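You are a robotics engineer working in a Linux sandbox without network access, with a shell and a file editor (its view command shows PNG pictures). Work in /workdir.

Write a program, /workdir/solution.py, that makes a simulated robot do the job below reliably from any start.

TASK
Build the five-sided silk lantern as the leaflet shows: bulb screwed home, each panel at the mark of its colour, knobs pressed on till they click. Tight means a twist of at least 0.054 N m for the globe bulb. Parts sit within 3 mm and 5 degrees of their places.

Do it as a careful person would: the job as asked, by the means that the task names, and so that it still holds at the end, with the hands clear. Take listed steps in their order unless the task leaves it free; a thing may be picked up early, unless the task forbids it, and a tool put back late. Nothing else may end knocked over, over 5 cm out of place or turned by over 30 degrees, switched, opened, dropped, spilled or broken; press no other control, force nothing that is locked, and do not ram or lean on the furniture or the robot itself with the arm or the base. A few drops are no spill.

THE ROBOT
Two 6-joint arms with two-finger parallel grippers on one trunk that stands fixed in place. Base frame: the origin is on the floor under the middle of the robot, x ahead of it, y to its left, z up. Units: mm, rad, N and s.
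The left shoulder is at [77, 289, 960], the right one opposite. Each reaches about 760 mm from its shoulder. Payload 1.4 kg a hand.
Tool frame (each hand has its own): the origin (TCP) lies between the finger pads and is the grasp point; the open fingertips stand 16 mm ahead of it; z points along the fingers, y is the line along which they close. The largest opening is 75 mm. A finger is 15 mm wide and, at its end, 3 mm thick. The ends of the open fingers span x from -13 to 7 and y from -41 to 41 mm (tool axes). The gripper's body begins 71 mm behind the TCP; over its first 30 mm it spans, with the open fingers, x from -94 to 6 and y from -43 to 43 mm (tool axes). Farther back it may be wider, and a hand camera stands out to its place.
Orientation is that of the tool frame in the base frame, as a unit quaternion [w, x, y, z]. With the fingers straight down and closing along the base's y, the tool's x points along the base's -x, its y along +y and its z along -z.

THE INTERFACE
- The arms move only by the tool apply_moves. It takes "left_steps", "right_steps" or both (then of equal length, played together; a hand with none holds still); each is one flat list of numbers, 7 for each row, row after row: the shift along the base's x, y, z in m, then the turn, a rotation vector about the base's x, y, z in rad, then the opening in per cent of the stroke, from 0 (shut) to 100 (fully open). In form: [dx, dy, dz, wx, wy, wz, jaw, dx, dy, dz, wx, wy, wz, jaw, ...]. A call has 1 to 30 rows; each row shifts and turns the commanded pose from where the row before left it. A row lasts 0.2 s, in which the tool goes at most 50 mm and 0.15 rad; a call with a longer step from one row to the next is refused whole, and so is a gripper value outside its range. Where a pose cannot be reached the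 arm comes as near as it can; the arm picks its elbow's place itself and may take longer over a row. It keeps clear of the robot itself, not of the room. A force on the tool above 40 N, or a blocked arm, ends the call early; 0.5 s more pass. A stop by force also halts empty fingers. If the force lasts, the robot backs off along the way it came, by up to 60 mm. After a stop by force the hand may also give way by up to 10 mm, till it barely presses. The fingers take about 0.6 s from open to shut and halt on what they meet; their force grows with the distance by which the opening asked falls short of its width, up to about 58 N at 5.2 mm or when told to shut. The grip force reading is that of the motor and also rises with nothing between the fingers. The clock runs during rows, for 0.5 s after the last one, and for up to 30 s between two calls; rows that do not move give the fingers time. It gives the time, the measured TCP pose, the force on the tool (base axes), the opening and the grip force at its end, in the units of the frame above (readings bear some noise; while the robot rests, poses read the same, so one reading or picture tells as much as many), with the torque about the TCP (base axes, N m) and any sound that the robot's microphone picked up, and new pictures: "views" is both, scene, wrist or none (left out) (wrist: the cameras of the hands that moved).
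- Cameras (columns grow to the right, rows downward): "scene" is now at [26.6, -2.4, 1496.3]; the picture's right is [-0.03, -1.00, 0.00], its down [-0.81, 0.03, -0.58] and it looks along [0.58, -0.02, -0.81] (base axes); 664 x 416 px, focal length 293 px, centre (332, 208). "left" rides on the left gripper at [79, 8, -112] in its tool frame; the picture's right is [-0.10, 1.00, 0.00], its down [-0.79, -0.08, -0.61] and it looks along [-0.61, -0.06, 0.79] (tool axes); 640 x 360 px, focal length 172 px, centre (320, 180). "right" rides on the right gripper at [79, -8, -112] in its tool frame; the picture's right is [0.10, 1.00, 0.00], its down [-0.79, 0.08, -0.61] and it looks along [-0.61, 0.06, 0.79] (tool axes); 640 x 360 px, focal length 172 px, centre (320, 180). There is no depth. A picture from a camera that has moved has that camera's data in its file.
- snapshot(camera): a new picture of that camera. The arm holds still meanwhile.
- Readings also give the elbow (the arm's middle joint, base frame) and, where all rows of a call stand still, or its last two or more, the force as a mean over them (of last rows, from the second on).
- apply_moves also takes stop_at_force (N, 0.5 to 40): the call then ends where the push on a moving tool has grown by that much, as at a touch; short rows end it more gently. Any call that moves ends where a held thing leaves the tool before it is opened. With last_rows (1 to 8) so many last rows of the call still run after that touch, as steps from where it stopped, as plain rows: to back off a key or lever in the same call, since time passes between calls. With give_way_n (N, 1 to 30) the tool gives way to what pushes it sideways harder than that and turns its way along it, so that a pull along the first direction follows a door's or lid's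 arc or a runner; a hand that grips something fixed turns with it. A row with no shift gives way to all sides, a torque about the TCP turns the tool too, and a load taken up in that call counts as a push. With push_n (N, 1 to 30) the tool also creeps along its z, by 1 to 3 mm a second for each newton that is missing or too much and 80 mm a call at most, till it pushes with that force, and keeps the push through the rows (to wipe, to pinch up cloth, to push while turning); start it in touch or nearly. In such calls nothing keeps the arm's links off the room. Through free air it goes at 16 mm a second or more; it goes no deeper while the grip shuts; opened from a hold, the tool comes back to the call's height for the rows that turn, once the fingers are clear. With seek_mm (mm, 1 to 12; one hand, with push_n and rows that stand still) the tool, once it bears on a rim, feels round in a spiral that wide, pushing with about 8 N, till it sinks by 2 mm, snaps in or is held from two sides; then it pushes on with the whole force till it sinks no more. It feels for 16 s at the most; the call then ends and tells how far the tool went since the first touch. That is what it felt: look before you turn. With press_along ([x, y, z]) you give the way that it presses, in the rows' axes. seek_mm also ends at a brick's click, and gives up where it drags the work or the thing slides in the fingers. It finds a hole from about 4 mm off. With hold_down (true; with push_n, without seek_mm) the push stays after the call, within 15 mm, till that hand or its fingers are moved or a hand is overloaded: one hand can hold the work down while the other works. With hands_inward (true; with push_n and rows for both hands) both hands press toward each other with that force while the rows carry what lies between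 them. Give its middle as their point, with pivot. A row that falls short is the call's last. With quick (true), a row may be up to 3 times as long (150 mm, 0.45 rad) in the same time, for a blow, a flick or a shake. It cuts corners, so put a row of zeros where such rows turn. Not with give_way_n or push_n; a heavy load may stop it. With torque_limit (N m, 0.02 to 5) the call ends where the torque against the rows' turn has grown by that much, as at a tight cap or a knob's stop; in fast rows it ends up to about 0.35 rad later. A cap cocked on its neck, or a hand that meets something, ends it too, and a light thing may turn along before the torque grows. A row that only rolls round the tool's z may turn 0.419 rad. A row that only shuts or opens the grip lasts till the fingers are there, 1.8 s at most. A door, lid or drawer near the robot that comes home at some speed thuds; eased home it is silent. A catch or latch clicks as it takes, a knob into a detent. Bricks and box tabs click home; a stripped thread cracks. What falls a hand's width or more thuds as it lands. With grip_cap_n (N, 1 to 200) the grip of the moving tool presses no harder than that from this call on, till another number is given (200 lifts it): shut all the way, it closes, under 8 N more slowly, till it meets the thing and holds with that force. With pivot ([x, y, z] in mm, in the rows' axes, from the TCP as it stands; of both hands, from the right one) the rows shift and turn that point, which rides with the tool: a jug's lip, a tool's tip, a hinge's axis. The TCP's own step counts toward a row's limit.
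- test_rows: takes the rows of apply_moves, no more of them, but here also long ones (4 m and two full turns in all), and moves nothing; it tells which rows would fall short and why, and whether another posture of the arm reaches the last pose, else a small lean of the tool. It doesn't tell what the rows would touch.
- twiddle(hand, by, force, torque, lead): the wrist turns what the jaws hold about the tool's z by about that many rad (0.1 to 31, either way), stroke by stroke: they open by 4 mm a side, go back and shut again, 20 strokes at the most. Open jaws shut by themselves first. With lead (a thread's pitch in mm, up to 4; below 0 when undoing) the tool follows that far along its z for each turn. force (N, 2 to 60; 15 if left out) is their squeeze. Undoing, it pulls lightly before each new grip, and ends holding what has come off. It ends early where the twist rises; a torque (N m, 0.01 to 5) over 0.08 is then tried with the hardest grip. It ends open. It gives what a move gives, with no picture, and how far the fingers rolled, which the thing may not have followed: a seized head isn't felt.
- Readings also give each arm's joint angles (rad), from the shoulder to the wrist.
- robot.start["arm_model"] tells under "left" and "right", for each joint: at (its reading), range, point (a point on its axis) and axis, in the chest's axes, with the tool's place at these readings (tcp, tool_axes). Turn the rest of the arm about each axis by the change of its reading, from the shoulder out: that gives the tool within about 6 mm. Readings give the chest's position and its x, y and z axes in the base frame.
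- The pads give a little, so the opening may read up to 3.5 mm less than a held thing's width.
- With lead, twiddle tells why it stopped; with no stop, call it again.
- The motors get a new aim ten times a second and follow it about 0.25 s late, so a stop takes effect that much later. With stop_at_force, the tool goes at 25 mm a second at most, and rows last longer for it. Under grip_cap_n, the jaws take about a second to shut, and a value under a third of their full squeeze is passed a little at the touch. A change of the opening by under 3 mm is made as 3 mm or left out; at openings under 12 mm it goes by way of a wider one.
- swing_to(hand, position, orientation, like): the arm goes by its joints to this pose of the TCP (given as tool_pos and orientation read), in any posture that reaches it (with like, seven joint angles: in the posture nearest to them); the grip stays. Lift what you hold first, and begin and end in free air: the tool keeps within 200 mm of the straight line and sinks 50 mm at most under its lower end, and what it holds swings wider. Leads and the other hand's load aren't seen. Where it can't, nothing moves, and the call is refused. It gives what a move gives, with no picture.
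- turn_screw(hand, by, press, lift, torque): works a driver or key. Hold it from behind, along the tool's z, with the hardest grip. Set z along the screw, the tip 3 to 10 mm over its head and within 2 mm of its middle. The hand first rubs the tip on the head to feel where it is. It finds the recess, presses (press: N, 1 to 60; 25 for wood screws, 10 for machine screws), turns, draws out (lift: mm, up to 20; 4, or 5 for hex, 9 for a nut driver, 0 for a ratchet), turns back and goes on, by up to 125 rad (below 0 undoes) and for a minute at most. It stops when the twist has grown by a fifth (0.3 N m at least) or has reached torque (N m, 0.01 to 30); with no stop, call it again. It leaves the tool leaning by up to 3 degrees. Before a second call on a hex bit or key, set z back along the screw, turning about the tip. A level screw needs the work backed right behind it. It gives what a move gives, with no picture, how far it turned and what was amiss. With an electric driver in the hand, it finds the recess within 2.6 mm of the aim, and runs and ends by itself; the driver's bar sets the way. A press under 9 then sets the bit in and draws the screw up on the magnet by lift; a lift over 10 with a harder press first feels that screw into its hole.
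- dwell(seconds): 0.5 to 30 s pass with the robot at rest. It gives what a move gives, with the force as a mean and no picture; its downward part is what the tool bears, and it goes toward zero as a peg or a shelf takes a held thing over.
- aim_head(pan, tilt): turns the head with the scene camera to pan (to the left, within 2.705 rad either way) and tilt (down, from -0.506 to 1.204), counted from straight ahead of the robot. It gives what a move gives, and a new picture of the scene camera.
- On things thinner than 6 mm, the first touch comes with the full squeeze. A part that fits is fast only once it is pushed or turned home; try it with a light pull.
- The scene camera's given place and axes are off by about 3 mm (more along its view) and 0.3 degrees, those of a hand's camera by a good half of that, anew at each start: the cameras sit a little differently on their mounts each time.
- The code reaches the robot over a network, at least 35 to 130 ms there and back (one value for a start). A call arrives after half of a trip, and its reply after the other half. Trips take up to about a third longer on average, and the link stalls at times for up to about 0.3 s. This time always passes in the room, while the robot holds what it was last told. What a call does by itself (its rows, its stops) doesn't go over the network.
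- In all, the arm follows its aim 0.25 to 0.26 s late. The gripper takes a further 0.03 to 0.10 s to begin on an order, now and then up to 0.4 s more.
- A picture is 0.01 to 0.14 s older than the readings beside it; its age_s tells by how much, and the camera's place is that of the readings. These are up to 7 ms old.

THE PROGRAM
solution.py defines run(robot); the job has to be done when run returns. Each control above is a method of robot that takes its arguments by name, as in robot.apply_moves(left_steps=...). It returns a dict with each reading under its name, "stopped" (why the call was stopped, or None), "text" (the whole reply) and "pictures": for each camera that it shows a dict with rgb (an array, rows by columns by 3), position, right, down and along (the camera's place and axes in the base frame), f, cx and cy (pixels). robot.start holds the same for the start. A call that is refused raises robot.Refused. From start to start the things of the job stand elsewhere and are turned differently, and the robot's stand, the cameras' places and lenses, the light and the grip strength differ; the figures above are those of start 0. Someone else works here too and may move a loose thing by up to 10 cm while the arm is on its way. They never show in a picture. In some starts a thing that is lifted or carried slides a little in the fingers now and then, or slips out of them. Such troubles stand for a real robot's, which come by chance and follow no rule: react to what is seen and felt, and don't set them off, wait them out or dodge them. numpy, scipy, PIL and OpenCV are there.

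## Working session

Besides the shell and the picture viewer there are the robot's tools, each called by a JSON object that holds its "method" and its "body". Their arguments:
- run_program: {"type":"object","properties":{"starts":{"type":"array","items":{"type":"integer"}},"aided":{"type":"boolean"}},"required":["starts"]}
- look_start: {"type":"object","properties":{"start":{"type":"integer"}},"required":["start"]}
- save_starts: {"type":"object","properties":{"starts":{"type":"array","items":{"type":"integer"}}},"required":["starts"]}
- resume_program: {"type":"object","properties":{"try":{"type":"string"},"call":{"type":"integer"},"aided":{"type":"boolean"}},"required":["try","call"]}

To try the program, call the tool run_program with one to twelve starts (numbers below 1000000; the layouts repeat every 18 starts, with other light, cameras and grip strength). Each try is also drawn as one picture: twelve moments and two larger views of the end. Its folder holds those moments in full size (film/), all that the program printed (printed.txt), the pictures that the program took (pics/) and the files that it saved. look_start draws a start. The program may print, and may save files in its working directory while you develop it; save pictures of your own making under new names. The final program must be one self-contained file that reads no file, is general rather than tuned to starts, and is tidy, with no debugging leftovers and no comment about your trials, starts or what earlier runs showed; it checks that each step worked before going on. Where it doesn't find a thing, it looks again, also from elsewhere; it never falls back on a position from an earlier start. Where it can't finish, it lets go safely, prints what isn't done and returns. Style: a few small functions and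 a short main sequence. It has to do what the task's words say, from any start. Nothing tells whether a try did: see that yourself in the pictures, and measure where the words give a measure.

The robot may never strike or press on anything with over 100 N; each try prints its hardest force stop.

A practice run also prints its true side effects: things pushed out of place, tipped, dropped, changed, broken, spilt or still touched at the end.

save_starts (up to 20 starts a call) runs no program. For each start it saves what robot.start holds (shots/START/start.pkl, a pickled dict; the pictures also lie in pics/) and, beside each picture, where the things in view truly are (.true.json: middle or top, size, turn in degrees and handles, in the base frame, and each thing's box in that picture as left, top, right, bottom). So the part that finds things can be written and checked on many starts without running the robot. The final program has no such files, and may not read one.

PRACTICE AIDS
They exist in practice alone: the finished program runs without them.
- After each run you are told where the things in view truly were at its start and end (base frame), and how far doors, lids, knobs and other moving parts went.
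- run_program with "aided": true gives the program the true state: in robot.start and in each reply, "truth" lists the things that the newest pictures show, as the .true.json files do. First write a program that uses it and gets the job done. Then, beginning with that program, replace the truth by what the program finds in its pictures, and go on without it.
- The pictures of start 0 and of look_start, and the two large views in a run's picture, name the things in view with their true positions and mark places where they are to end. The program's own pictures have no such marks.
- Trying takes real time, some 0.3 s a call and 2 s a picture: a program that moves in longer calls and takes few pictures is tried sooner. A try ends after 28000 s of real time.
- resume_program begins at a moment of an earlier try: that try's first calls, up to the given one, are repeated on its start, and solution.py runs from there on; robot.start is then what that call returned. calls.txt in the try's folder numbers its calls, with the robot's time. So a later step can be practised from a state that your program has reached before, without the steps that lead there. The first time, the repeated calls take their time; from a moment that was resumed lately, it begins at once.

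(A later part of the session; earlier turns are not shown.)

```bash
cd /workdir; cat src/p1_geom.py src/p2_vision.py
```

```text
import itertools
import math

import cv2
import numpy as np
from scipy.sparse.csgraph import dijkstra
from scipy.spatial import ConvexHull
from scipy.spatial.transform import Rotation

# ---------------------------------------------------------------- geometry (mm, rad, 4x4 poses)

rad = math.radians
FIFTH = 2 * math.pi / 5
UP = np.array([0.0, 0.0, 1.0])


def shift(x=0.0, y=0.0, z=0.0):
    pose = np.eye(4)
    pose[:3, 3] = x, y, z
    return pose


def turn(axis, angle):
    """Turn about x, y or z (0, 1, 2); an array of angles gives an array of poses."""
    i, j = (axis + 1) % 3, (axis + 2) % 3
    pose = np.tile(np.eye(4), np.shape(angle) + (1, 1))
    pose[..., i, i] = pose[..., j, j] = np.cos(angle)
    pose[..., j, i] = np.sin(angle)
    pose[..., i, j] = -np.sin(angle)
    return pose


def inv(pose):
    return np.linalg.inv(pose)


def place(pose, points):
    return np.asarray(points) @ np.swapaxes(pose[..., :3, :3], -1, -2) + (
        pose[..., None, :3, 3] if np.ndim(points) > 1 else pose[..., :3, 3])


def nudged(pose, twist):
    """The pose shifted by twist[:3] and turned about its own origin by twist[3:], in outer axes."""
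    out = pose.copy()
    out[:3, :3] = Rotation.from_rotvec(twist[3:]).as_matrix() @ pose[:3, :3]
    out[:3, 3] += twist[:3]
    return out


def twist_to(a, b):
    return np.r_[b[:3, 3] - a[:3, 3], Rotation.from_matrix(b[:3, :3] @ a[:3, :3].T).as_rotvec()]


def raised(pose, height):
    return shift(z=height) @ pose


def unit(v):
    return v / np.maximum(np.linalg.norm(v, axis=-1, keepdims=True), 1e-9)


def heading(v):
    return math.atan2(v[1], v[0])


def wrapped(angle, period=2 * math.pi):
    return (angle + period / 2) % period - period / 2


def upright(point, yaw=0.0):
    return shift(*point) @ turn(2, yaw)


def along(direction):
    """A turn that takes z to the direction by the shortest way."""
    azimuth = heading(direction)
    return turn(2, azimuth) @ turn(1, math.atan2(math.hypot(*direction[:2]), direction[2])) @ turn(2, -azimuth)


def polygon(count, radius, z=0.0):
    angles = 2 * math.pi * np.arange(count) / count
    return np.c_[radius * np.cos(angles), radius * np.sin(angles), np.full(count, z)]


def rectangle(xs, ys, z=0.0):
    return np.array([[xs[0], ys[0], z], [xs[1], ys[0], z], [xs[1], ys[1], z], [xs[0], ys[1], z]], float)


def box_corners(xs, ys, zs):
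    return np.array(list(itertools.product(xs, ys, zs)), float)


# ---------------------------------------------------------------- arm kinematics

JOINTS = [0, 1, 3, 4, 5, 6]
LIMITS = np.array([[-2.58, -1.53, 0.45, -1.535, 0.04, -2.059], [3.01, 2.05, 3.05, 1.535, 3.1, 2.059]])
UPPER_ARM, FOREARM, WRIST_DROP = 264.0, (245.0, 60.0), 74.0
TOOL = turn(1, math.pi) @ shift(44.0, 0.0, 166.3)


def hand_pose(point, yaw, lean=0.0):
    """Tool pose with the fingers down and the camera behind; lean tips the fingers towards yaw."""
    return upright(point, yaw) @ turn(1, math.pi - lean)


def hand_poses(point, yaws, leans):
    """The tool poses for all pairs of these yaws and leans, in degrees."""
    return hand_pose(point, *np.radians(list(itertools.product(yaws, leans))).T)


def shoulder(side):
    return np.array([60.0, 300.0 * side, 960.0])


def links(side, q):
    """Frames of the six joints and of the tool; side is +1 for left, and q may be an array of postures."""
    q = np.moveaxis(np.asarray(q), -1, 0)
    steps = [shift(*shoulder(side)) @ turn(2, -side * q[0]),
             shift(x=20) @ turn(1, q[1]),
             shift(z=UPPER_ARM) @ turn(1, q[2] - math.pi / 2),
             shift(FOREARM[0], 0, FOREARM[1]) @ turn(1, q[3] - math.pi / 2),
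             shift(z=-WRIST_DROP) @ turn(0, side * (q[4] - math.pi / 2)),
             turn(2, side * q[5]), TOOL]
    return list(itertools.accumulate(steps, np.matmul))


def forward(side, q):
    return links(side, q)[-1]


def jacobian(side, q):
    *frames, tool = links(side, q)
    axes = [f[:3, k] * s for f, k, s in zip(frames, (2, 1, 1, 1, 0, 2), (-side, 1, 1, 1, side, side))]
    return np.array([np.r_[np.cross(a, tool[:3, 3] - f[:3, 3]), a] for a, f in zip(axes, frames)]).T


def inverse(side, pose):
    """Joint angles for a tool pose (or an array of them); the arm is stretched where it is too far."""
    wrist = pose @ inv(TOOL)
    x, y, z = np.moveaxis(wrist[..., :3, 3] - shoulder(side), -1, 0)
    azimuth = np.arctan2(y, x)
    m = turn(2, -azimuth) @ wrist
    pitch = np.arctan2(m[..., 0, 2], m[..., 2, 2])
    out, up = np.hypot(x, y) - 20 + WRIST_DROP * np.sin(pitch), z + WRIST_DROP * np.cos(pitch)
    fore = math.hypot(*FOREARM)
    bend = np.arccos(np.clip((out ** 2 + up ** 2 - UPPER_ARM ** 2 - fore ** 2) / (2 * UPPER_ARM * fore), -1, 1))
    q2 = np.arctan2(out, up) - np.arctan2(fore * np.sin(bend), UPPER_ARM + fore * np.cos(bend))
    q3 = bend + heading(FOREARM)
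    return np.stack([-side * azimuth, q2, q3, pitch + math.pi - q2 - q3,
                     math.pi / 2 - side * np.arcsin(np.clip(m[..., 1, 2], -1, 1)),
                     side * np.arctan2(m[..., 1, 0], m[..., 1, 1])], -1)


def leeway(q):
    """How far the posture is from the nearest joint limit."""
    return np.minimum(q - LIMITS[0], LIMITS[1] - q).min(-1)


# ---------------------------------------------------------------- pictures

# Hue and its spread (degrees), then the ranges of saturation and brightness, all from log(RGB).
MATERIALS = {
    "wood": (61, 11, 0.33, 1.1, 3.6, 9.0),
    "walnut": (50, 13, 0.3, 1.4, 2.6, 4.5),
    "brass": (74, 10, 0.75, 9.0, 3.0, 9.0),
    "white": (0, 999, -1.0, 0.26, 4.9, 9.0),
    "black": (0, 999, -1.0, 0.4, 0.0, 3.9),
    "table": (125, 45, -1.0, 0.25, 3.8, 5.2),
    "red": (30, 11, 0.6, 9.0, 2.8, 9.0),
    "yellow": (82, 8, 0.6, 9.0, 3.5, 9.0),
    "green": (135, 22, 0.3, 9.0, 2.8, 9.0),
    "blue": (255, 18, 0.35, 9.0, 2.6, 9.0),
    "purple": (303, 18, 0.35, 9.0, 2.6, 9.0),
}
COLOURS = ("red", "yellow", "green", "blue", "purple")
LAYER = {name: k for k, name in enumerate(MATERIALS)}


def within(value, low, high, soft):
    return np.clip(np.minimum(value - low, high - value) / soft + 0.5, 0, 1)


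def tones(rgb):
    r, g, b = np.moveaxis(np.log(rgb + 8), -1, 0)
    warm, sunny = r - g, (r + g - 2 * b) / math.sqrt(3)
    return np.degrees(np.arctan2(sunny, warm)), np.hypot(warm, sunny), (r + g + b) / 3


class Picture:
    """A camera picture with its pose and, for each material, a map of how much a pixel looks like it."""

    def __init__(self, data):
        self.rgb = np.asarray(data["rgb"], np.float32)
        self.focal, self.centre = data["f"], np.array([data["cx"], data["cy"]]) - 0.5
        self.pose = shift(*data["position"])
        self.pose[:3, :3] = Rotation.from_matrix(np.c_[data["right"], data["down"], data["along"]]).as_matrix()
        hue, saturation, brightness = tones(cv2.GaussianBlur(self.rgb, (0, 0), 0.5))
        self.maps = np.array([np.exp(-0.5 * (wrapped(hue - h, 360) / spread) ** 2)
                              * within(saturation, s0, s1, 0.16) * within(brightness, b0, b1, 0.4)
                              for h, spread, s0, s1, b0, b1 in MATERIALS.values()], np.float32)
        self.maps[:, [0, -1]] = self.maps[:, :, [0, -1]] = 0

    @property
    def eye(self):
        return self.pose[:3, 3]

    def pixels(self, points):
        local = (points - self.eye) @ self.pose[:3, :3]
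        return local[..., :2] / np.maximum(local[..., 2:], 1.0) * self.focal + self.centre

    def on_level(self, pixel, z):
        ray = self.pose[:3, :3] @ np.r_[(pixel - self.centre) / self.focal, 1.0]
        return self.eye + ray * (z - self.eye[2]) / ray[2]

    def contains(self, pixels):
        return np.all((pixels > 3) & (pixels < np.array(self.rgb.shape[1::-1]) - 4), -1)

    def likeness(self, layer, pixels):
        height, width = self.maps.shape[1:]
        u, v = np.moveaxis(pixels + 0.5, -1, 0)
        return self.maps[layer, v.clip(0, height - 1).astype(int), u.clip(0, width - 1).astype(int)]

    def outward(self, points, tangents):
        """Pixels of edge points, and the edges' normals there, pointing away from the material."""
        pixels = self.pixels(points)
        along = unit(self.pixels(points + 0.1 * tangents) - pixels)
        return pixels, np.stack([-along[..., 1], along[..., 0]], -1)

    def find_edges(self, pixels, normals, layers, reach):
        """Offsets along the normals to the nearest steps out of each material, and their quality."""
        steps = np.arange(-reach - 2, reach + 2.01, 0.5)
        line = pixels[:, None] + steps[:, None] * normals[:, None]
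        beside = (normals[:, ::-1] * [0.7, -0.7])[:, None]
        profile = sum(cv2.remap(self.rgb, (line + k * beside).astype(np.float32), None, cv2.INTER_CUBIC,
                                borderMode=cv2.BORDER_REPLICATE) for k in (-1, 0, 1)) / 3
        like = self.likeness(layers[:, None], line)
        slope = np.linalg.norm(profile[:, 2:] - profile[:, :-2], axis=2)
        before, peak, after = slope[:, 1:-3], slope[:, 2:-2], slope[:, 3:-1]
        quality = ((peak >= before) & (peak >= after) & (peak > 5)) * peak / (peak + 15) \
            * like[:, :-6] * (1.25 - like[:, 6:]) * np.exp(-0.5 * (steps[3:-3] / reach) ** 2)
        rows, best = np.arange(len(pixels)), quality.argmax(1)
        a, b, c = before[rows, best], peak[rows, best], after[rows, best]
        return steps[3:-3][best] + 0.25 * (a - c) / np.minimum(a - 2 * b + c, -1e-6), quality[rows, best]


# ---------------------------------------------------------------- shapes, and fitting them to pictures

def hidden(points, eye, solids):
    """Which points have a convex solid between them and the eye."""
    mask = np.zeros(len(points), bool)
    for planes in solids:
        start = points @ planes[:, :3].T + planes[:, 3]
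        rate = (eye - points) @ planes[:, :3].T
        cross = -start / np.where(np.abs(rate) < 1e-9, 1e-9, rate)
        enter = np.where(rate <= -1e-9, cross, 0).max(1)
        mask |= np.maximum(enter, 0) < np.where(rate > -1e-9, cross, 1).min(1)
    return mask


class Shape:
    """The edges that a thing shows, each with its material on the left, and the convex bodies that it is made of.

    A plain thing is of one material throughout, so that only its silhouette shows."""

    def __init__(self, plain=False):
        self.plain, self.edges, self.cones, self.balls, self.bodies, self.corners = plain, [], [], [], [], []

    def face(self, corners, material, step=3.0, cut_out=False, sides=None):
        """A flat face, counter-clockwise from outside; cut_out makes it a patch within that material."""
        corners = np.asarray(corners, float)
        normal = unit(np.cross(corners - corners.mean(0), np.roll(corners, -1, 0) - corners.mean(0)).sum(0))
        for k in range(len(corners)) if sides is None else sides:
            a, b = corners[k], corners[(k + 1) % len(corners)]
            for part in np.linspace(0, 1, max(1, round(np.linalg.norm(b - a) / step)) + 2)[1:-1]:
                self.edges.append([*(a + part * (b - a)), *unit(a - b if cut_out else b - a), *normal, LAYER[material]])
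        return self

    def prism(self, outline, height, material, step=3.0):
        low, high = np.asarray(outline, float), np.asarray(outline) + height * UP
        for k in range(len(low)):
            self.face([low[k - 1], low[k], high[k], high[k - 1]], material, step)
        return self.face(high, material, step).face(low[::-1], material, step).body(np.r_[low, high])

    def rim(self, z, radius, material, count=24):
        """The lower end of a cylinder's wall."""
        for x, y, _ in polygon(count, 1.0):
            self.edges.append([radius * x, radius * y, z, -y, x, 0, x, y, 0, LAYER[material]])
        return self

    def cone(self, low, high, material, step=3.0):
        """A wall turned about z, between two (height, radius) pairs."""
        slope = (high[1] - low[1]) / (high[0] - low[0])
        for z, r in np.linspace(low, high, round((high[0] - low[0]) / step) + 3)[1:-1]:
            self.cones.append([z, r, slope, LAYER[material]])
        return self.turned(low, high)

    def ball(self, z, radius, material):
        self.balls.append((z * UP, radius, LAYER[material]))
        return self.turned(*[(z + radius * math.sin(a), radius * math.cos(a)) for a in np.linspace(-1.3, 1.3, 5)])

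    def turned(self, *profile):
        return self.body(np.vstack([polygon(10, r, z) for z, r in profile]))

    def body(self, corners):
        self.bodies.append(np.unique(ConvexHull(corners).equations.round(5), axis=0))
        self.corners.extend(corners)
        return self

    def solids(self, pose, grow=0.0):
        """The bodies, each as its bounding planes."""
        back = inv(pose)
        return [planes @ back - [0, 0, 0, grow] for planes in self.bodies]

    def distance(self, pose, points):
        """How far the points are from the bodies at the least."""
        local = place(inv(pose), points)
        found = np.maximum(local - np.max(self.corners, 0), np.min(self.corners, 0) - local).max(-1)
        near = found < 70
        found[near] = np.maximum(found[near], np.min(
            [(local[near] @ planes[:, :3].T + planes[:, 3]).max(-1) for planes in self.bodies], 0))
        return found

    def filling(self):
        """Points about a finger's width apart that fill the bodies."""
        ticks = [np.linspace(a, b, int((b - a) / 14) + 2) for a, b in zip(np.min(self.corners, 0), np.max(self.corners, 0))]
        points = box_corners(*ticks)
        return np.r_[points[self.distance(np.eye(4), points) < 4], self.corners[::3]]

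    def outline(self, pose, eye, others=()):
        """Points, tangents and materials of the edges that can be seen from the eye."""
        local = place(inv(pose), eye)
        edges = np.reshape(self.edges, (-1, 10))
        facing = (unit(local - edges[:, :3]) * edges[:, 6:9]).sum(1) > (0.0 if self.plain else 0.1)
        parts = [edges[facing][:, [0, 1, 2, 3, 4, 5, 9]]]
        z, r, slope, layer = np.reshape(self.cones, (-1, 4)).T
        cosine = (r + slope * (local[2] - z)) / math.hypot(*local[:2])
        for angle in heading(local) + np.arccos(cosine.clip(-1, 1)) * [[-1], [1]]:
            normals = np.c_[np.cos(angle), np.sin(angle), -slope]
            points = np.c_[r[:, None] * normals[:, :2], z]
            parts.append(np.c_[points, unit(np.cross(local - points, normals)), layer][np.abs(cosine) < 1])
        for centre, radius, layer in self.balls:
            sine = min(radius / np.linalg.norm(local - centre), 1.0)
            normals = polygon(40, math.sqrt(1 - sine ** 2), sine) @ along(local - centre)[:3, :3].T
            points = centre + radius * normals
            parts.append(np.c_[points, unit(np.cross(local - points, normals)), np.full(40, layer)])
        found = np.vstack(parts)
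        points, tangents = place(pose, found[:, :3]), found[:, 3:6] @ pose[:3, :3].T
        behind = points + 200 * self.plain * unit(points - eye)
        seen = ~hidden(behind, eye, self.solids(pose, -0.2)) & ~hidden(points, eye, others)
        return points[seen], tangents[seen], found[seen, 6].astype(int)


class Group:
    """Shapes that are fast to each other, each given with its pose in the group's frame."""

    def __init__(self, *members):
        self.members = list(members)

    def solids(self, pose, grow=0.0):
        return [solid for shape, at in self.members for solid in shape.solids(pose @ at, grow)]

    def distance(self, pose, points):
        return np.min([shape.distance(pose @ at, points) for shape, at in self.members], 0)

    def outline(self, pose, eye, others=()):
        solids = [shape.solids(pose @ at, -0.3) for shape, at in self.members]
        parts = [shape.outline(pose @ at, eye, sum(solids[:k] + solids[k + 1:], list(others)))
                 for k, (shape, at) in enumerate(self.members)]
        return tuple(map(np.concatenate, zip(*parts)))


def search(picture, shape, poses, offsets, others=(), gap=2.0, most=120):
    """The best of the given poses, each tried at every offset, by how well its outline parts the materials."""
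    outlines = [shape.outline(pose, picture.eye, others) for pose in poses]
    longest = max(8, *(len(outline[0]) for outline in outlines))
    best = (-1.0, poses[0])
    for pose, outline in zip(poses, outlines):
        stride = longest // most + 1
        points, tangents, layers = (values[::stride] for values in outline)
        pixels, normals = picture.outward(points + offsets[:, None], tangents)
        scores = (picture.likeness(layers, pixels - gap * normals)
                  - picture.likeness(layers, pixels + gap * normals)).sum(1) * stride / longest
        if scores.max() > best[0]:
            best = scores.max(), shift(*offsets[scores.argmax()]) @ pose
    return best


def grid(reach, step, heights=(0.0,)):
    ticks = np.arange(-(reach // step), reach // step + 1) * step
    return box_corners(ticks, ticks, heights)


def spread(sigmas, about=np.eye(4), thing=None):
    """Covariance of a thing's twist from standard deviations (mm and degrees) along and about a frame's axes."""
    root = np.kron(np.eye(2), about[:3, :3]) * np.r_[sigmas[:3], np.radians(sigmas[3:])]
    if thing is not None:
        root[:3] += np.cross(root[3:].T, thing[:3, 3] - about[:3, 3]).T
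    return root @ root.T


class Fit:
    """A shape's pose fitted to the edges in some (picture, hiding solids) views, held near an expected pose."""
    EDGE_NOISE = 0.5

    def __init__(self, views, shape, expected, covariance, start=None, reaches=(5, 4, 3, 2, 1.5)):
        self.pose = expected if start is None else start
        prior = np.linalg.inv(covariance)
        for reach in reaches:
            rows, gaps, quality = map(np.concatenate, zip(*(self.measure(*view, shape, reach) for view in views)))
            step, off = np.zeros(6), twist_to(self.pose, expected)
            for _ in range(5):
                misfit = gaps - rows @ step
                weights = (quality > 0.08) / (1 + (misfit / (0.3 * reach)) ** 2) ** 2 / self.EDGE_NOISE ** 2
                self.information = rows.T * weights @ rows
                step = np.linalg.solve(self.information + prior, rows.T @ (weights * gaps) + prior @ off)
            self.pose = nudged(self.pose, step)
        self.covariance = np.linalg.inv(self.information + prior)
        self.count = int(((quality > 0.08) & (np.abs(misfit) < 0.6)).sum())
        self.share = self.count / max(len(gaps), 20)

    def measure(self, picture, others, shape, reach):
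        points, tangents, layers = shape.outline(self.pose, picture.eye, others)
        pixels, normals = picture.outward(points, tangents)
        keep = picture.contains(pixels)
        if not keep.any():
            return np.zeros((0, 6)), np.zeros(0), np.zeros(0)
        points, pixels, normals = points[keep], pixels[keep], normals[keep]
        depth = (points - picture.eye) @ picture.pose[:3, 2]
        pull = np.c_[normals * picture.focal, -((pixels - picture.centre) * normals).sum(1)] / depth[:, None]
        pull = pull @ picture.pose[:3, :3].T
        rows = np.c_[pull, np.cross(points - self.pose[:3, 3], pull)]
        return (rows, *picture.find_edges(pixels, normals, layers[keep], reach))
```

```bash
cd /workdir; cat src/p3_parts.py src/p4_arm.py src/p5_room.py
```

```text
# ---------------------------------------------------------------- the parts (origins on their undersides)

TABLE, DECK, SOCKET_TOP, HOLE_RADIUS = 740.0, 34.2, 60.0, 72.2
POST_HEIGHT, PIN_LENGTH, TENON_LENGTH = 111.7, 18.2, 14.0
PANEL_HEIGHT, RING_HEIGHT, GLOBE_HEIGHT, KNOB_HEIGHT = 110.0, 10.0, 44.5, 10.4
KEY = np.array([[-5.4, -6.3, 0], [1.0, -6.3, 0], [8.35, 0, 0], [1.0, 6.3, 0], [-5.4, 6.3, 0]])


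def corner(k):
    return turn(2, k * FIFTH) @ shift(HOLE_RADIUS, 0, DECK)


def side(k):
    """Frame in the middle between posts k and k + 1, with x along the side."""
    return turn(2, (k + 0.5) * FIFTH) @ shift(HOLE_RADIUS * math.cos(FIFTH / 2), 0, DECK) @ turn(2, math.pi / 2)


def base_shape():
    shape = Shape().face(polygon(5, 95.06, DECK), "wood")
    for k in range(5):
        shape.face(place(side(k), rectangle((-16, 16), (-16.6, -7.2))), "wood", cut_out=True, sides=(1, 2, 3))
        shape.face(place(corner(k), KEY), "wood", cut_out=True)
    shape.body(np.r_[polygon(5, 95.06), polygon(5, 95.06, DECK)]).body(np.r_[polygon(5, 106), polygon(5, 106, 16)])
    return shape.turned((DECK, 18.5), (SOCKET_TOP + 1, 16))


def post_shape():
    shape = Shape().cone((0, 11.3), (POST_HEIGHT, 11.3), "walnut").rim(0, 11.3, "walnut")
    shape.cone((POST_HEIGHT, 2.87), (POST_HEIGHT + PIN_LENGTH - 3, 2.87), "brass", 1.5)
    return shape.turned((POST_HEIGHT, 2), (POST_HEIGHT + PIN_LENGTH, 1)).turned((-TENON_LENGTH, 6), (0, 6))


def ring_shape():
    shape = Shape().face(polygon(5, 93.0, RING_HEIGHT), "wood").face(polygon(5, 50.2, RING_HEIGHT), "wood", cut_out=True)
    band = [polygon(5, radius, z)[:2] for radius in (50.2, 93.0) for z in (0, RING_HEIGHT)]
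    for k in range(5):
        shape.face(polygon(8, 3.9) + polygon(5, HOLE_RADIUS, RING_HEIGHT)[k], "wood", cut_out=True)
        shape.body(place(turn(2, k * FIFTH), np.vstack(band)))
    return shape


def bulb_shape():
    shape = Shape(plain=True).ball(GLOBE_HEIGHT, 20.5, "white").cone((12.4, 9.9), (35, 18.1), "white")
    return shape.rim(12.4, 9.9, "white").turned((0, 6.2), (12.4, 6.2))


def gripper_shape(opening):
    """The fingers and the body of a hand, in the tool frame."""
    shape = Shape().body(box_corners((-96, 10), (-50, 50), (-200, -68)))
    for sign in (-1, 1):
        sections = [box_corners((back, 7), (sign * opening / 2, sign * (opening / 2 + thick)), [z])
                    for z, back, thick in ((17, -9, 3), (-10, -26, 9), (-70, -94, 26))]
        shape.body(np.vstack(sections[:2])).body(np.vstack(sections[1:]))
    return shape


BASE, POST, RING, BULB = base_shape(), post_shape(), ring_shape(), bulb_shape()
KNOB = Shape(plain=True).ball(KNOB_HEIGHT, 9.75, "brass").cone((0, 6.5), (7, 9.1), "brass", 1.5).rim(0, 6.5, "brass")
PANELS = {colour: Shape(plain=True).prism(rectangle((-37, 37), (-2, 2)), PANEL_HEIGHT, colour) for colour in COLOURS}
POST_RACK = Shape().prism(rectangle((-27.5, 27.5), (-115, 115)), 30, "wood")
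PANEL_RACK = Shape().prism(rectangle((-46, 46), (-95.7, 95.7)), 23, "wood")
POST_BORES = [shift(0, 45 * k, 18) for k in range(-2, 3)]
PANEL_SLOTS = [shift(0, 36 * k, 6) for k in range(-2, 3)]


# ---------------------------------------------------------------- the arms

STIFFNESS = np.array([80, 80, 70, 12, 12, 10]) * 1e3
SLACK = np.array([[-7, -23, -19, -10, -9, -10], [7, 23, 12, 10, 9, 10]]) * 1e-3
BACKLASH = 2.2e-3
OFFSET_DOUBT = np.diag(np.r_[np.radians([1.5, 2.0, 2.0, 3.0, 2.5, 2.5]), 4.0, 4.0, 4.0] ** 2)
STROKE = 75.0


class Arm:
    """An arm, steered by joint angles; what its camera sees corrects the offsets of its joint readings."""

    def __init__(self, robot, name):
        self.robot, self.name, self.side = robot, name, 1 if name == "left" else -1
        self.offsets, self.doubt, self.q = np.zeros(9), OFFSET_DOUBT.copy(), None
        self.read(robot.start)
        self.aim, self.push, self.jaw, self.held, self.hold = self.q, 0.0, STROKE, None, None
        self.mount = inv(self.pose) @ Picture(robot.start["pictures"][name]).pose

    def read(self, reply):
        value = {key[len(self.name) + 1:]: v for key, v in reply.items() if key.startswith(self.name)}
        q = np.array(value["joint angles"])[JOINTS]
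        q += np.linalg.pinv(jacobian(self.side, q)[:3]) @ (value["tool_pos"] - forward(self.side, q)[:3, 3])
        if self.q is not None:
            q[0] = np.clip(self.q[0], q[0] - BACKLASH, q[0] + BACKLASH)
            moved = np.minimum(np.abs(q - self.q), 0.5)
            self.doubt += np.diag(np.r_[0.01 * moved + 0.0007, np.full(3, 2.0 * moved.max())] ** 2)
        self.q, self.opening, self.reply = q, value["opening"], reply
        self.force = np.array(value.get("mean force", value["wrist_force"]))

    @property
    def pose(self):
        return shift(*self.offsets[6:]) @ forward(self.side, self.q + self.offsets[:6])

    def posture(self, pose):
        return inverse(self.side, shift(*-self.offsets[6:]) @ pose) - self.offsets[:6]

    def play(self, aims, jaw=None, rest=1, **options):
        """Send postures as rows, split where they are too far apart, and then some rows of rest."""
        self.jaw = self.jaw if jaw is None else jaw
        aims = [self.aim, *np.clip(aims, LIMITS[0], LIMITS[1])]
        aims += aims[-1:] * rest
        rows = [[*twist * [1e-3, 1e-3, 1e-3, 1, 1, 1], self.jaw / STROKE * 100]
                for a, b in zip(aims, aims[1:]) for twist in self.steps(a, b)]
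        self.aim = aims[-1]
        for first in range(0, len(rows), 30):
            steps = {self.name + "_steps": np.ravel(rows[first:first + 30]).tolist()}
            self.read(self.robot.apply_moves(**steps, **options))
            if self.reply["stopped"] or "out of reach" in self.reply["text"]:
                self.aim, self.push = self.q, 0.0
                return

    def steps(self, a, b):
        for count in itertools.count(1):
            poses = forward(self.side, np.linspace(a, b, count + 1))
            twists = np.array([twist_to(*pair) for pair in zip(poses, poses[1:])])
            if np.all(np.linalg.norm(twists.reshape(-1, 2, 3), axis=2) < [48, 0.14]):
                return twists

    def swing(self, q):
        """Go to a posture in a way that also tells the robot afresh where it is meant to be."""
        pose = forward(self.side, q)
        x, y, z, w = Rotation.from_matrix(pose[:3, :3]).as_quat()
        self.read(self.robot.swing_to(hand=self.name, position=pose[:3, 3].tolist(), orientation=[w, x, y, z],
                                      like=np.insert(q, 2, 0.0).tolist()))
        self.aim, self.push = q, 0.0

    def follow(self, postures, push=0.0, **options):
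        """Pass through the postures, leading each joint by its friction, and bearing down with a push (N)."""
        give = -jacobian(self.side, self.q)[2] / STIFFNESS
        aims, lead, last = [], np.clip(self.aim - self.q - self.push * give, *(1.3 * SLACK)), self.q
        for q, force in zip(postures, np.linspace(self.push, push, 4)[1:].tolist() + [push] * len(postures)):
            step = q - last
            least = SLACK * np.interp(np.abs(step), (0.003, 0.015), (0.55, 0.9))
            lead = np.where(step > 3e-4, np.maximum(lead, least[1]), np.where(step < -3e-4, np.minimum(lead, least[0]), lead))
            aims.append(q + lead + force * give)
            last = q
        aims[-1], self.push = last + lead + push * give, push
        self.play(aims, **options)

    def glide(self, goal, step=15.0, **options):
        """Move the tool along a straight line."""
        start = self.pose
        twist = twist_to(start, goal)
        count = int(max(np.linalg.norm(twist[:3]), 250 * np.linalg.norm(twist[3:])) / step) + 1
        self.follow([self.posture(nudged(start, twist * (k + 1) / count)) for k in range(count)], **options)

    def aside(self, twists, point):
        """Postures that shift a point sideways and turn it about the vertical, with the light joints alone."""
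        joints = [0, 3, 4, 5]
        weights = np.array([1, 1, 0.1, 15, 15, 60])
        postures = np.tile(self.q, (len(twists), 1))
        postures[:, joints] += np.linalg.lstsq((self.sway(point)[:, joints].T * weights).T, (twists * weights).T, None)[0].T
        return postures

    def settle(self, goal, within=0.7, tip=np.zeros(3), tries=4):
        """Repeat small sideways corrections until a point that rides with the tool is over its goal."""
        for _ in range(tries):
            miss = twist_to(self.pose @ shift(*tip), goal @ shift(*tip)) * [1, 1, 0, 1, 1, 1]
            if np.linalg.norm(miss[:2]) < within and abs(miss[5]) < 0.015 * within:
                return
            self.follow(self.aside(miss[None], place(self.pose, tip)))

    def stir(self, goal, tip, radius, yaw, push):
        """Bear down lightly and move the tip round its goal in widening loops, so that it finds its hole."""
        phase = np.linspace(0, 1, 28)
        size = np.abs(np.sin(math.pi * phase ** 1.5)) ** 0.7
        loops = np.c_[radius * np.sin(22 * phase), radius * np.sin(17 * phase + 1), np.zeros((28, 3)), yaw * np.sin(13 * phase)]
        miss = twist_to(self.pose @ shift(*tip), goal @ shift(*tip)) * [1, 1, 0, 0, 0, 1]
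        self.follow(self.aside(miss + size[:, None] * loops, place(self.pose, tip)), push)

    def bear(self, push):
        self.follow([self.q] * 4, push, rest=2)

    def grip(self, opening, **options):
        self.play([self.aim], jaw=opening, rest=4, **options)

    def look(self):
        """A picture from the hand's camera, with the solids of the hand that block its view."""
        picture = Picture(self.robot.snapshot(camera=self.name)["pictures"][self.name])
        picture.pose = self.pose @ self.mount
        return picture, gripper_shape(self.opening).solids(self.pose, 1.0)

    def sway(self, point):
        """How a change of the joint offsets moves a frame at this point that rides with the tool."""
        rates = np.c_[jacobian(self.side, self.q + self.offsets[:6]), np.eye(6, 3)]
        return np.r_[rates[:3] + np.cross(rates[3:].T, point - self.pose[:3, 3]).T, rates[3:]]

    def learn(self, fit, expected, covariance):
        """Share a fit's surprise between the thing's pose, which is returned, and the joint offsets."""
        sway = self.sway(expected[:3, 3])
        total = covariance + sway @ self.doubt @ sway.T
        surprise = np.linalg.solve(total, twist_to(expected, fit.pose))
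        gain = self.doubt @ sway.T @ np.linalg.inv(total)
        before = self.pose
        self.offsets = self.offsets - self.doubt @ sway.T @ surprise
        self.doubt = self.doubt - gain @ (total - fit.covariance) @ gain.T
        return self.pose @ inv(before) @ fit.pose


# ---------------------------------------------------------------- the room, and ways through it

# Balls that cover an arm: the link that carries each, its centre there and its radius.
ARM_BALLS = np.array([[2, 120, 0, 60, 40], [2, 185, 0, 60, 40], [3, 0, 0, 0, 42], [4, 35, 0, 0, 34], [4, -20, 0, 0, 34],
                      [6, -44, 0, -135, 38], [6, 35, 0, -122, 26], [6, 84, 0, -120, 28],
                      *[[6, x, y, -92, 24] for x in (-74, -44, -14) for y in (-28, 28)]])
# Sections of a finger: height in the tool frame, thickness, and where its back edge is.
FINGER = ((14.5, 3, -6), (8, 4.5, -9), (0, 6, -14), (-10, 8.5, -21), (-20, 12, -32), (-32, 17, -45), (-48, 23, -62))
TRUNK = Shape().body(box_corners((-300, 138), (-420, 420), (600, 865)))
for y in (-300, 300):
    TRUNK.body(np.r_[polygon(12, 66, 800), polygon(12, 66, 1030)] + [60, y, 0])


class Thing:
    def __init__(self, name, shape, pose, doubt=None):
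        self.name, self.shape, self.pose, self.doubt = name, shape, pose, doubt


def arm_balls(arm, postures, opening, load=()):
    """Centres and radii of balls that cover an arm with its fingers, and the points of a load in the tool frame."""
    fingers = [[6, x, sign * (opening + thick) / 2, z, thick / 2]
               for z, thick, back in FINGER for x in np.linspace(back, 6 - thick / 2, 3) for sign in (-1, 1)]
    balls = np.array([*ARM_BALLS, *fingers, *[[6, *point, 2] for point in load]])
    frames = np.stack(links(arm.side, postures + arm.offsets[:6]), -3)[..., balls[:, 0].astype(int), :3, :]
    return np.einsum("...ij,...j", frames, np.c_[balls[:, 1:4], np.ones(len(balls))]) + arm.offsets[6:], balls[:, 4]


class Room:
    """The two arms, the loose things and the furniture."""

    def __init__(self, robot):
        self.robot, self.things, self.furniture = robot, [], [Thing("trunk", TRUNK, np.eye(4))]
        self.left, self.right = self.arms = Arm(robot, "left"), Arm(robot, "right")

    def other(self, arm):
        return self.left if arm is self.right else self.right

    def solids(self, *but):
        return [solid for thing in self.things if thing not in but for solid in thing.shape.solids(thing.pose, 0.5)]

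    def clearance(self, arm, postures, opening, load=(), but=()):
        """For each posture, the gap between the arm and all else; the fingertips may come down to the table."""
        centres, radii = arm_balls(arm, postures, opening, load)
        gaps = centres[..., 2] - TABLE + np.where(radii < 3, 6, 0)
        for thing in self.things + self.furniture:
            if thing not in but and thing is not arm.held:
                gaps = np.minimum(gaps, thing.shape.distance(thing.pose, centres))
        other = self.other(arm)
        for centre, radius in zip(*arm_balls(other, other.q, other.opening)):
            if radius > 8:
                gaps = np.minimum(gaps, np.linalg.norm(centres - centre, axis=-1) - radius - 25)
        return (gaps - radii).min(-1)

    def choose(self, arm, poses, opening, costs=0.0, but=()):
        """Of rows of tool poses, the row that is best reached with room to spare, and its merit (below 0: none)."""
        postures = arm.posture(poses)
        merit = np.minimum(leeway(postures).min(1) - 0.05, 0.25) / 0.25
        good = merit > 0
        if good.any():
            gaps = self.clearance(arm, postures[good], opening, but=but).min(1)
            merit[good] = np.minimum(merit[good], np.minimum(gaps - 1, 12) / 12)
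        merit = np.where(merit > 0, merit / (1 + costs), merit)
        return merit.argmax(), merit.max()

    def route(self, arm, goal, margin=16.0):
        """Postures that lead to the goal posture past everything, from a roadmap that is checked as needed."""
        load = place(arm.hold, arm.held.shape.filling()) if arm.held else ()
        opening = max(arm.opening, 0 if arm.held else arm.jaw)
        ends = np.array([arm.q, goal])
        at_ends = self.clearance(arm, ends, opening, load) - 1.5

        def free(postures):
            allowed = (at_ends + 40 * np.abs(postures[:, None] - ends).max(-1)).min(1)
            return self.clearance(arm, postures, opening, load) > np.minimum(allowed, margin)

        random, nodes = np.random.default_rng(0), ends
        blocked = set()
        for scatter in (0.0, 0.12, 0.25, 0.4, 0.6):
            fresh = ends[0] + random.uniform(-0.1, 1.1, (150, 1)) * (goal - ends[0]) + random.normal(0, scatter, (150, 6))
            fresh = fresh[leeway(fresh) > 0.05][:150 * (scatter > 0)]
            nodes = np.r_[nodes, fresh[free(fresh)]] if len(fresh) else nodes
            lengths = np.linalg.norm((nodes[:, None] - nodes) * [1, 1, 1, 0.5, 0.5, 0.25], axis=2) + 0.15
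            for _ in range(80):
                for a, b in blocked:
                    lengths[a, b] = lengths[b, a] = np.inf
                before, path = dijkstra(lengths, indices=1, return_predecessors=True)[1], [0]
                while path[-1] != 1 and before[path[-1]] >= 0:
                    path.append(before[path[-1]])
                if path[-1] != 1:
                    break
                bad = [(a, b) for a, b in zip(path, path[1:])
                       if not free(np.linspace(nodes[a], nodes[b], int(lengths[a, b] / 0.025))).all()]
                if not bad:
                    return nodes[path[1:]]
                blocked.update(bad)
        return None

    def go(self, arm, pose, jaw=None):
        """Take the tool to a pose in free air."""
        arm.jaw = arm.jaw if jaw is None else jaw
        path = self.route(arm, arm.posture(pose))
        if path is None:
            raise Setback("no way for the %s arm" % arm.name)
        arm.follow([q for q in path for _ in range(2)][:-1])


class Setback(Exception):
    """A step did not work out."""
```

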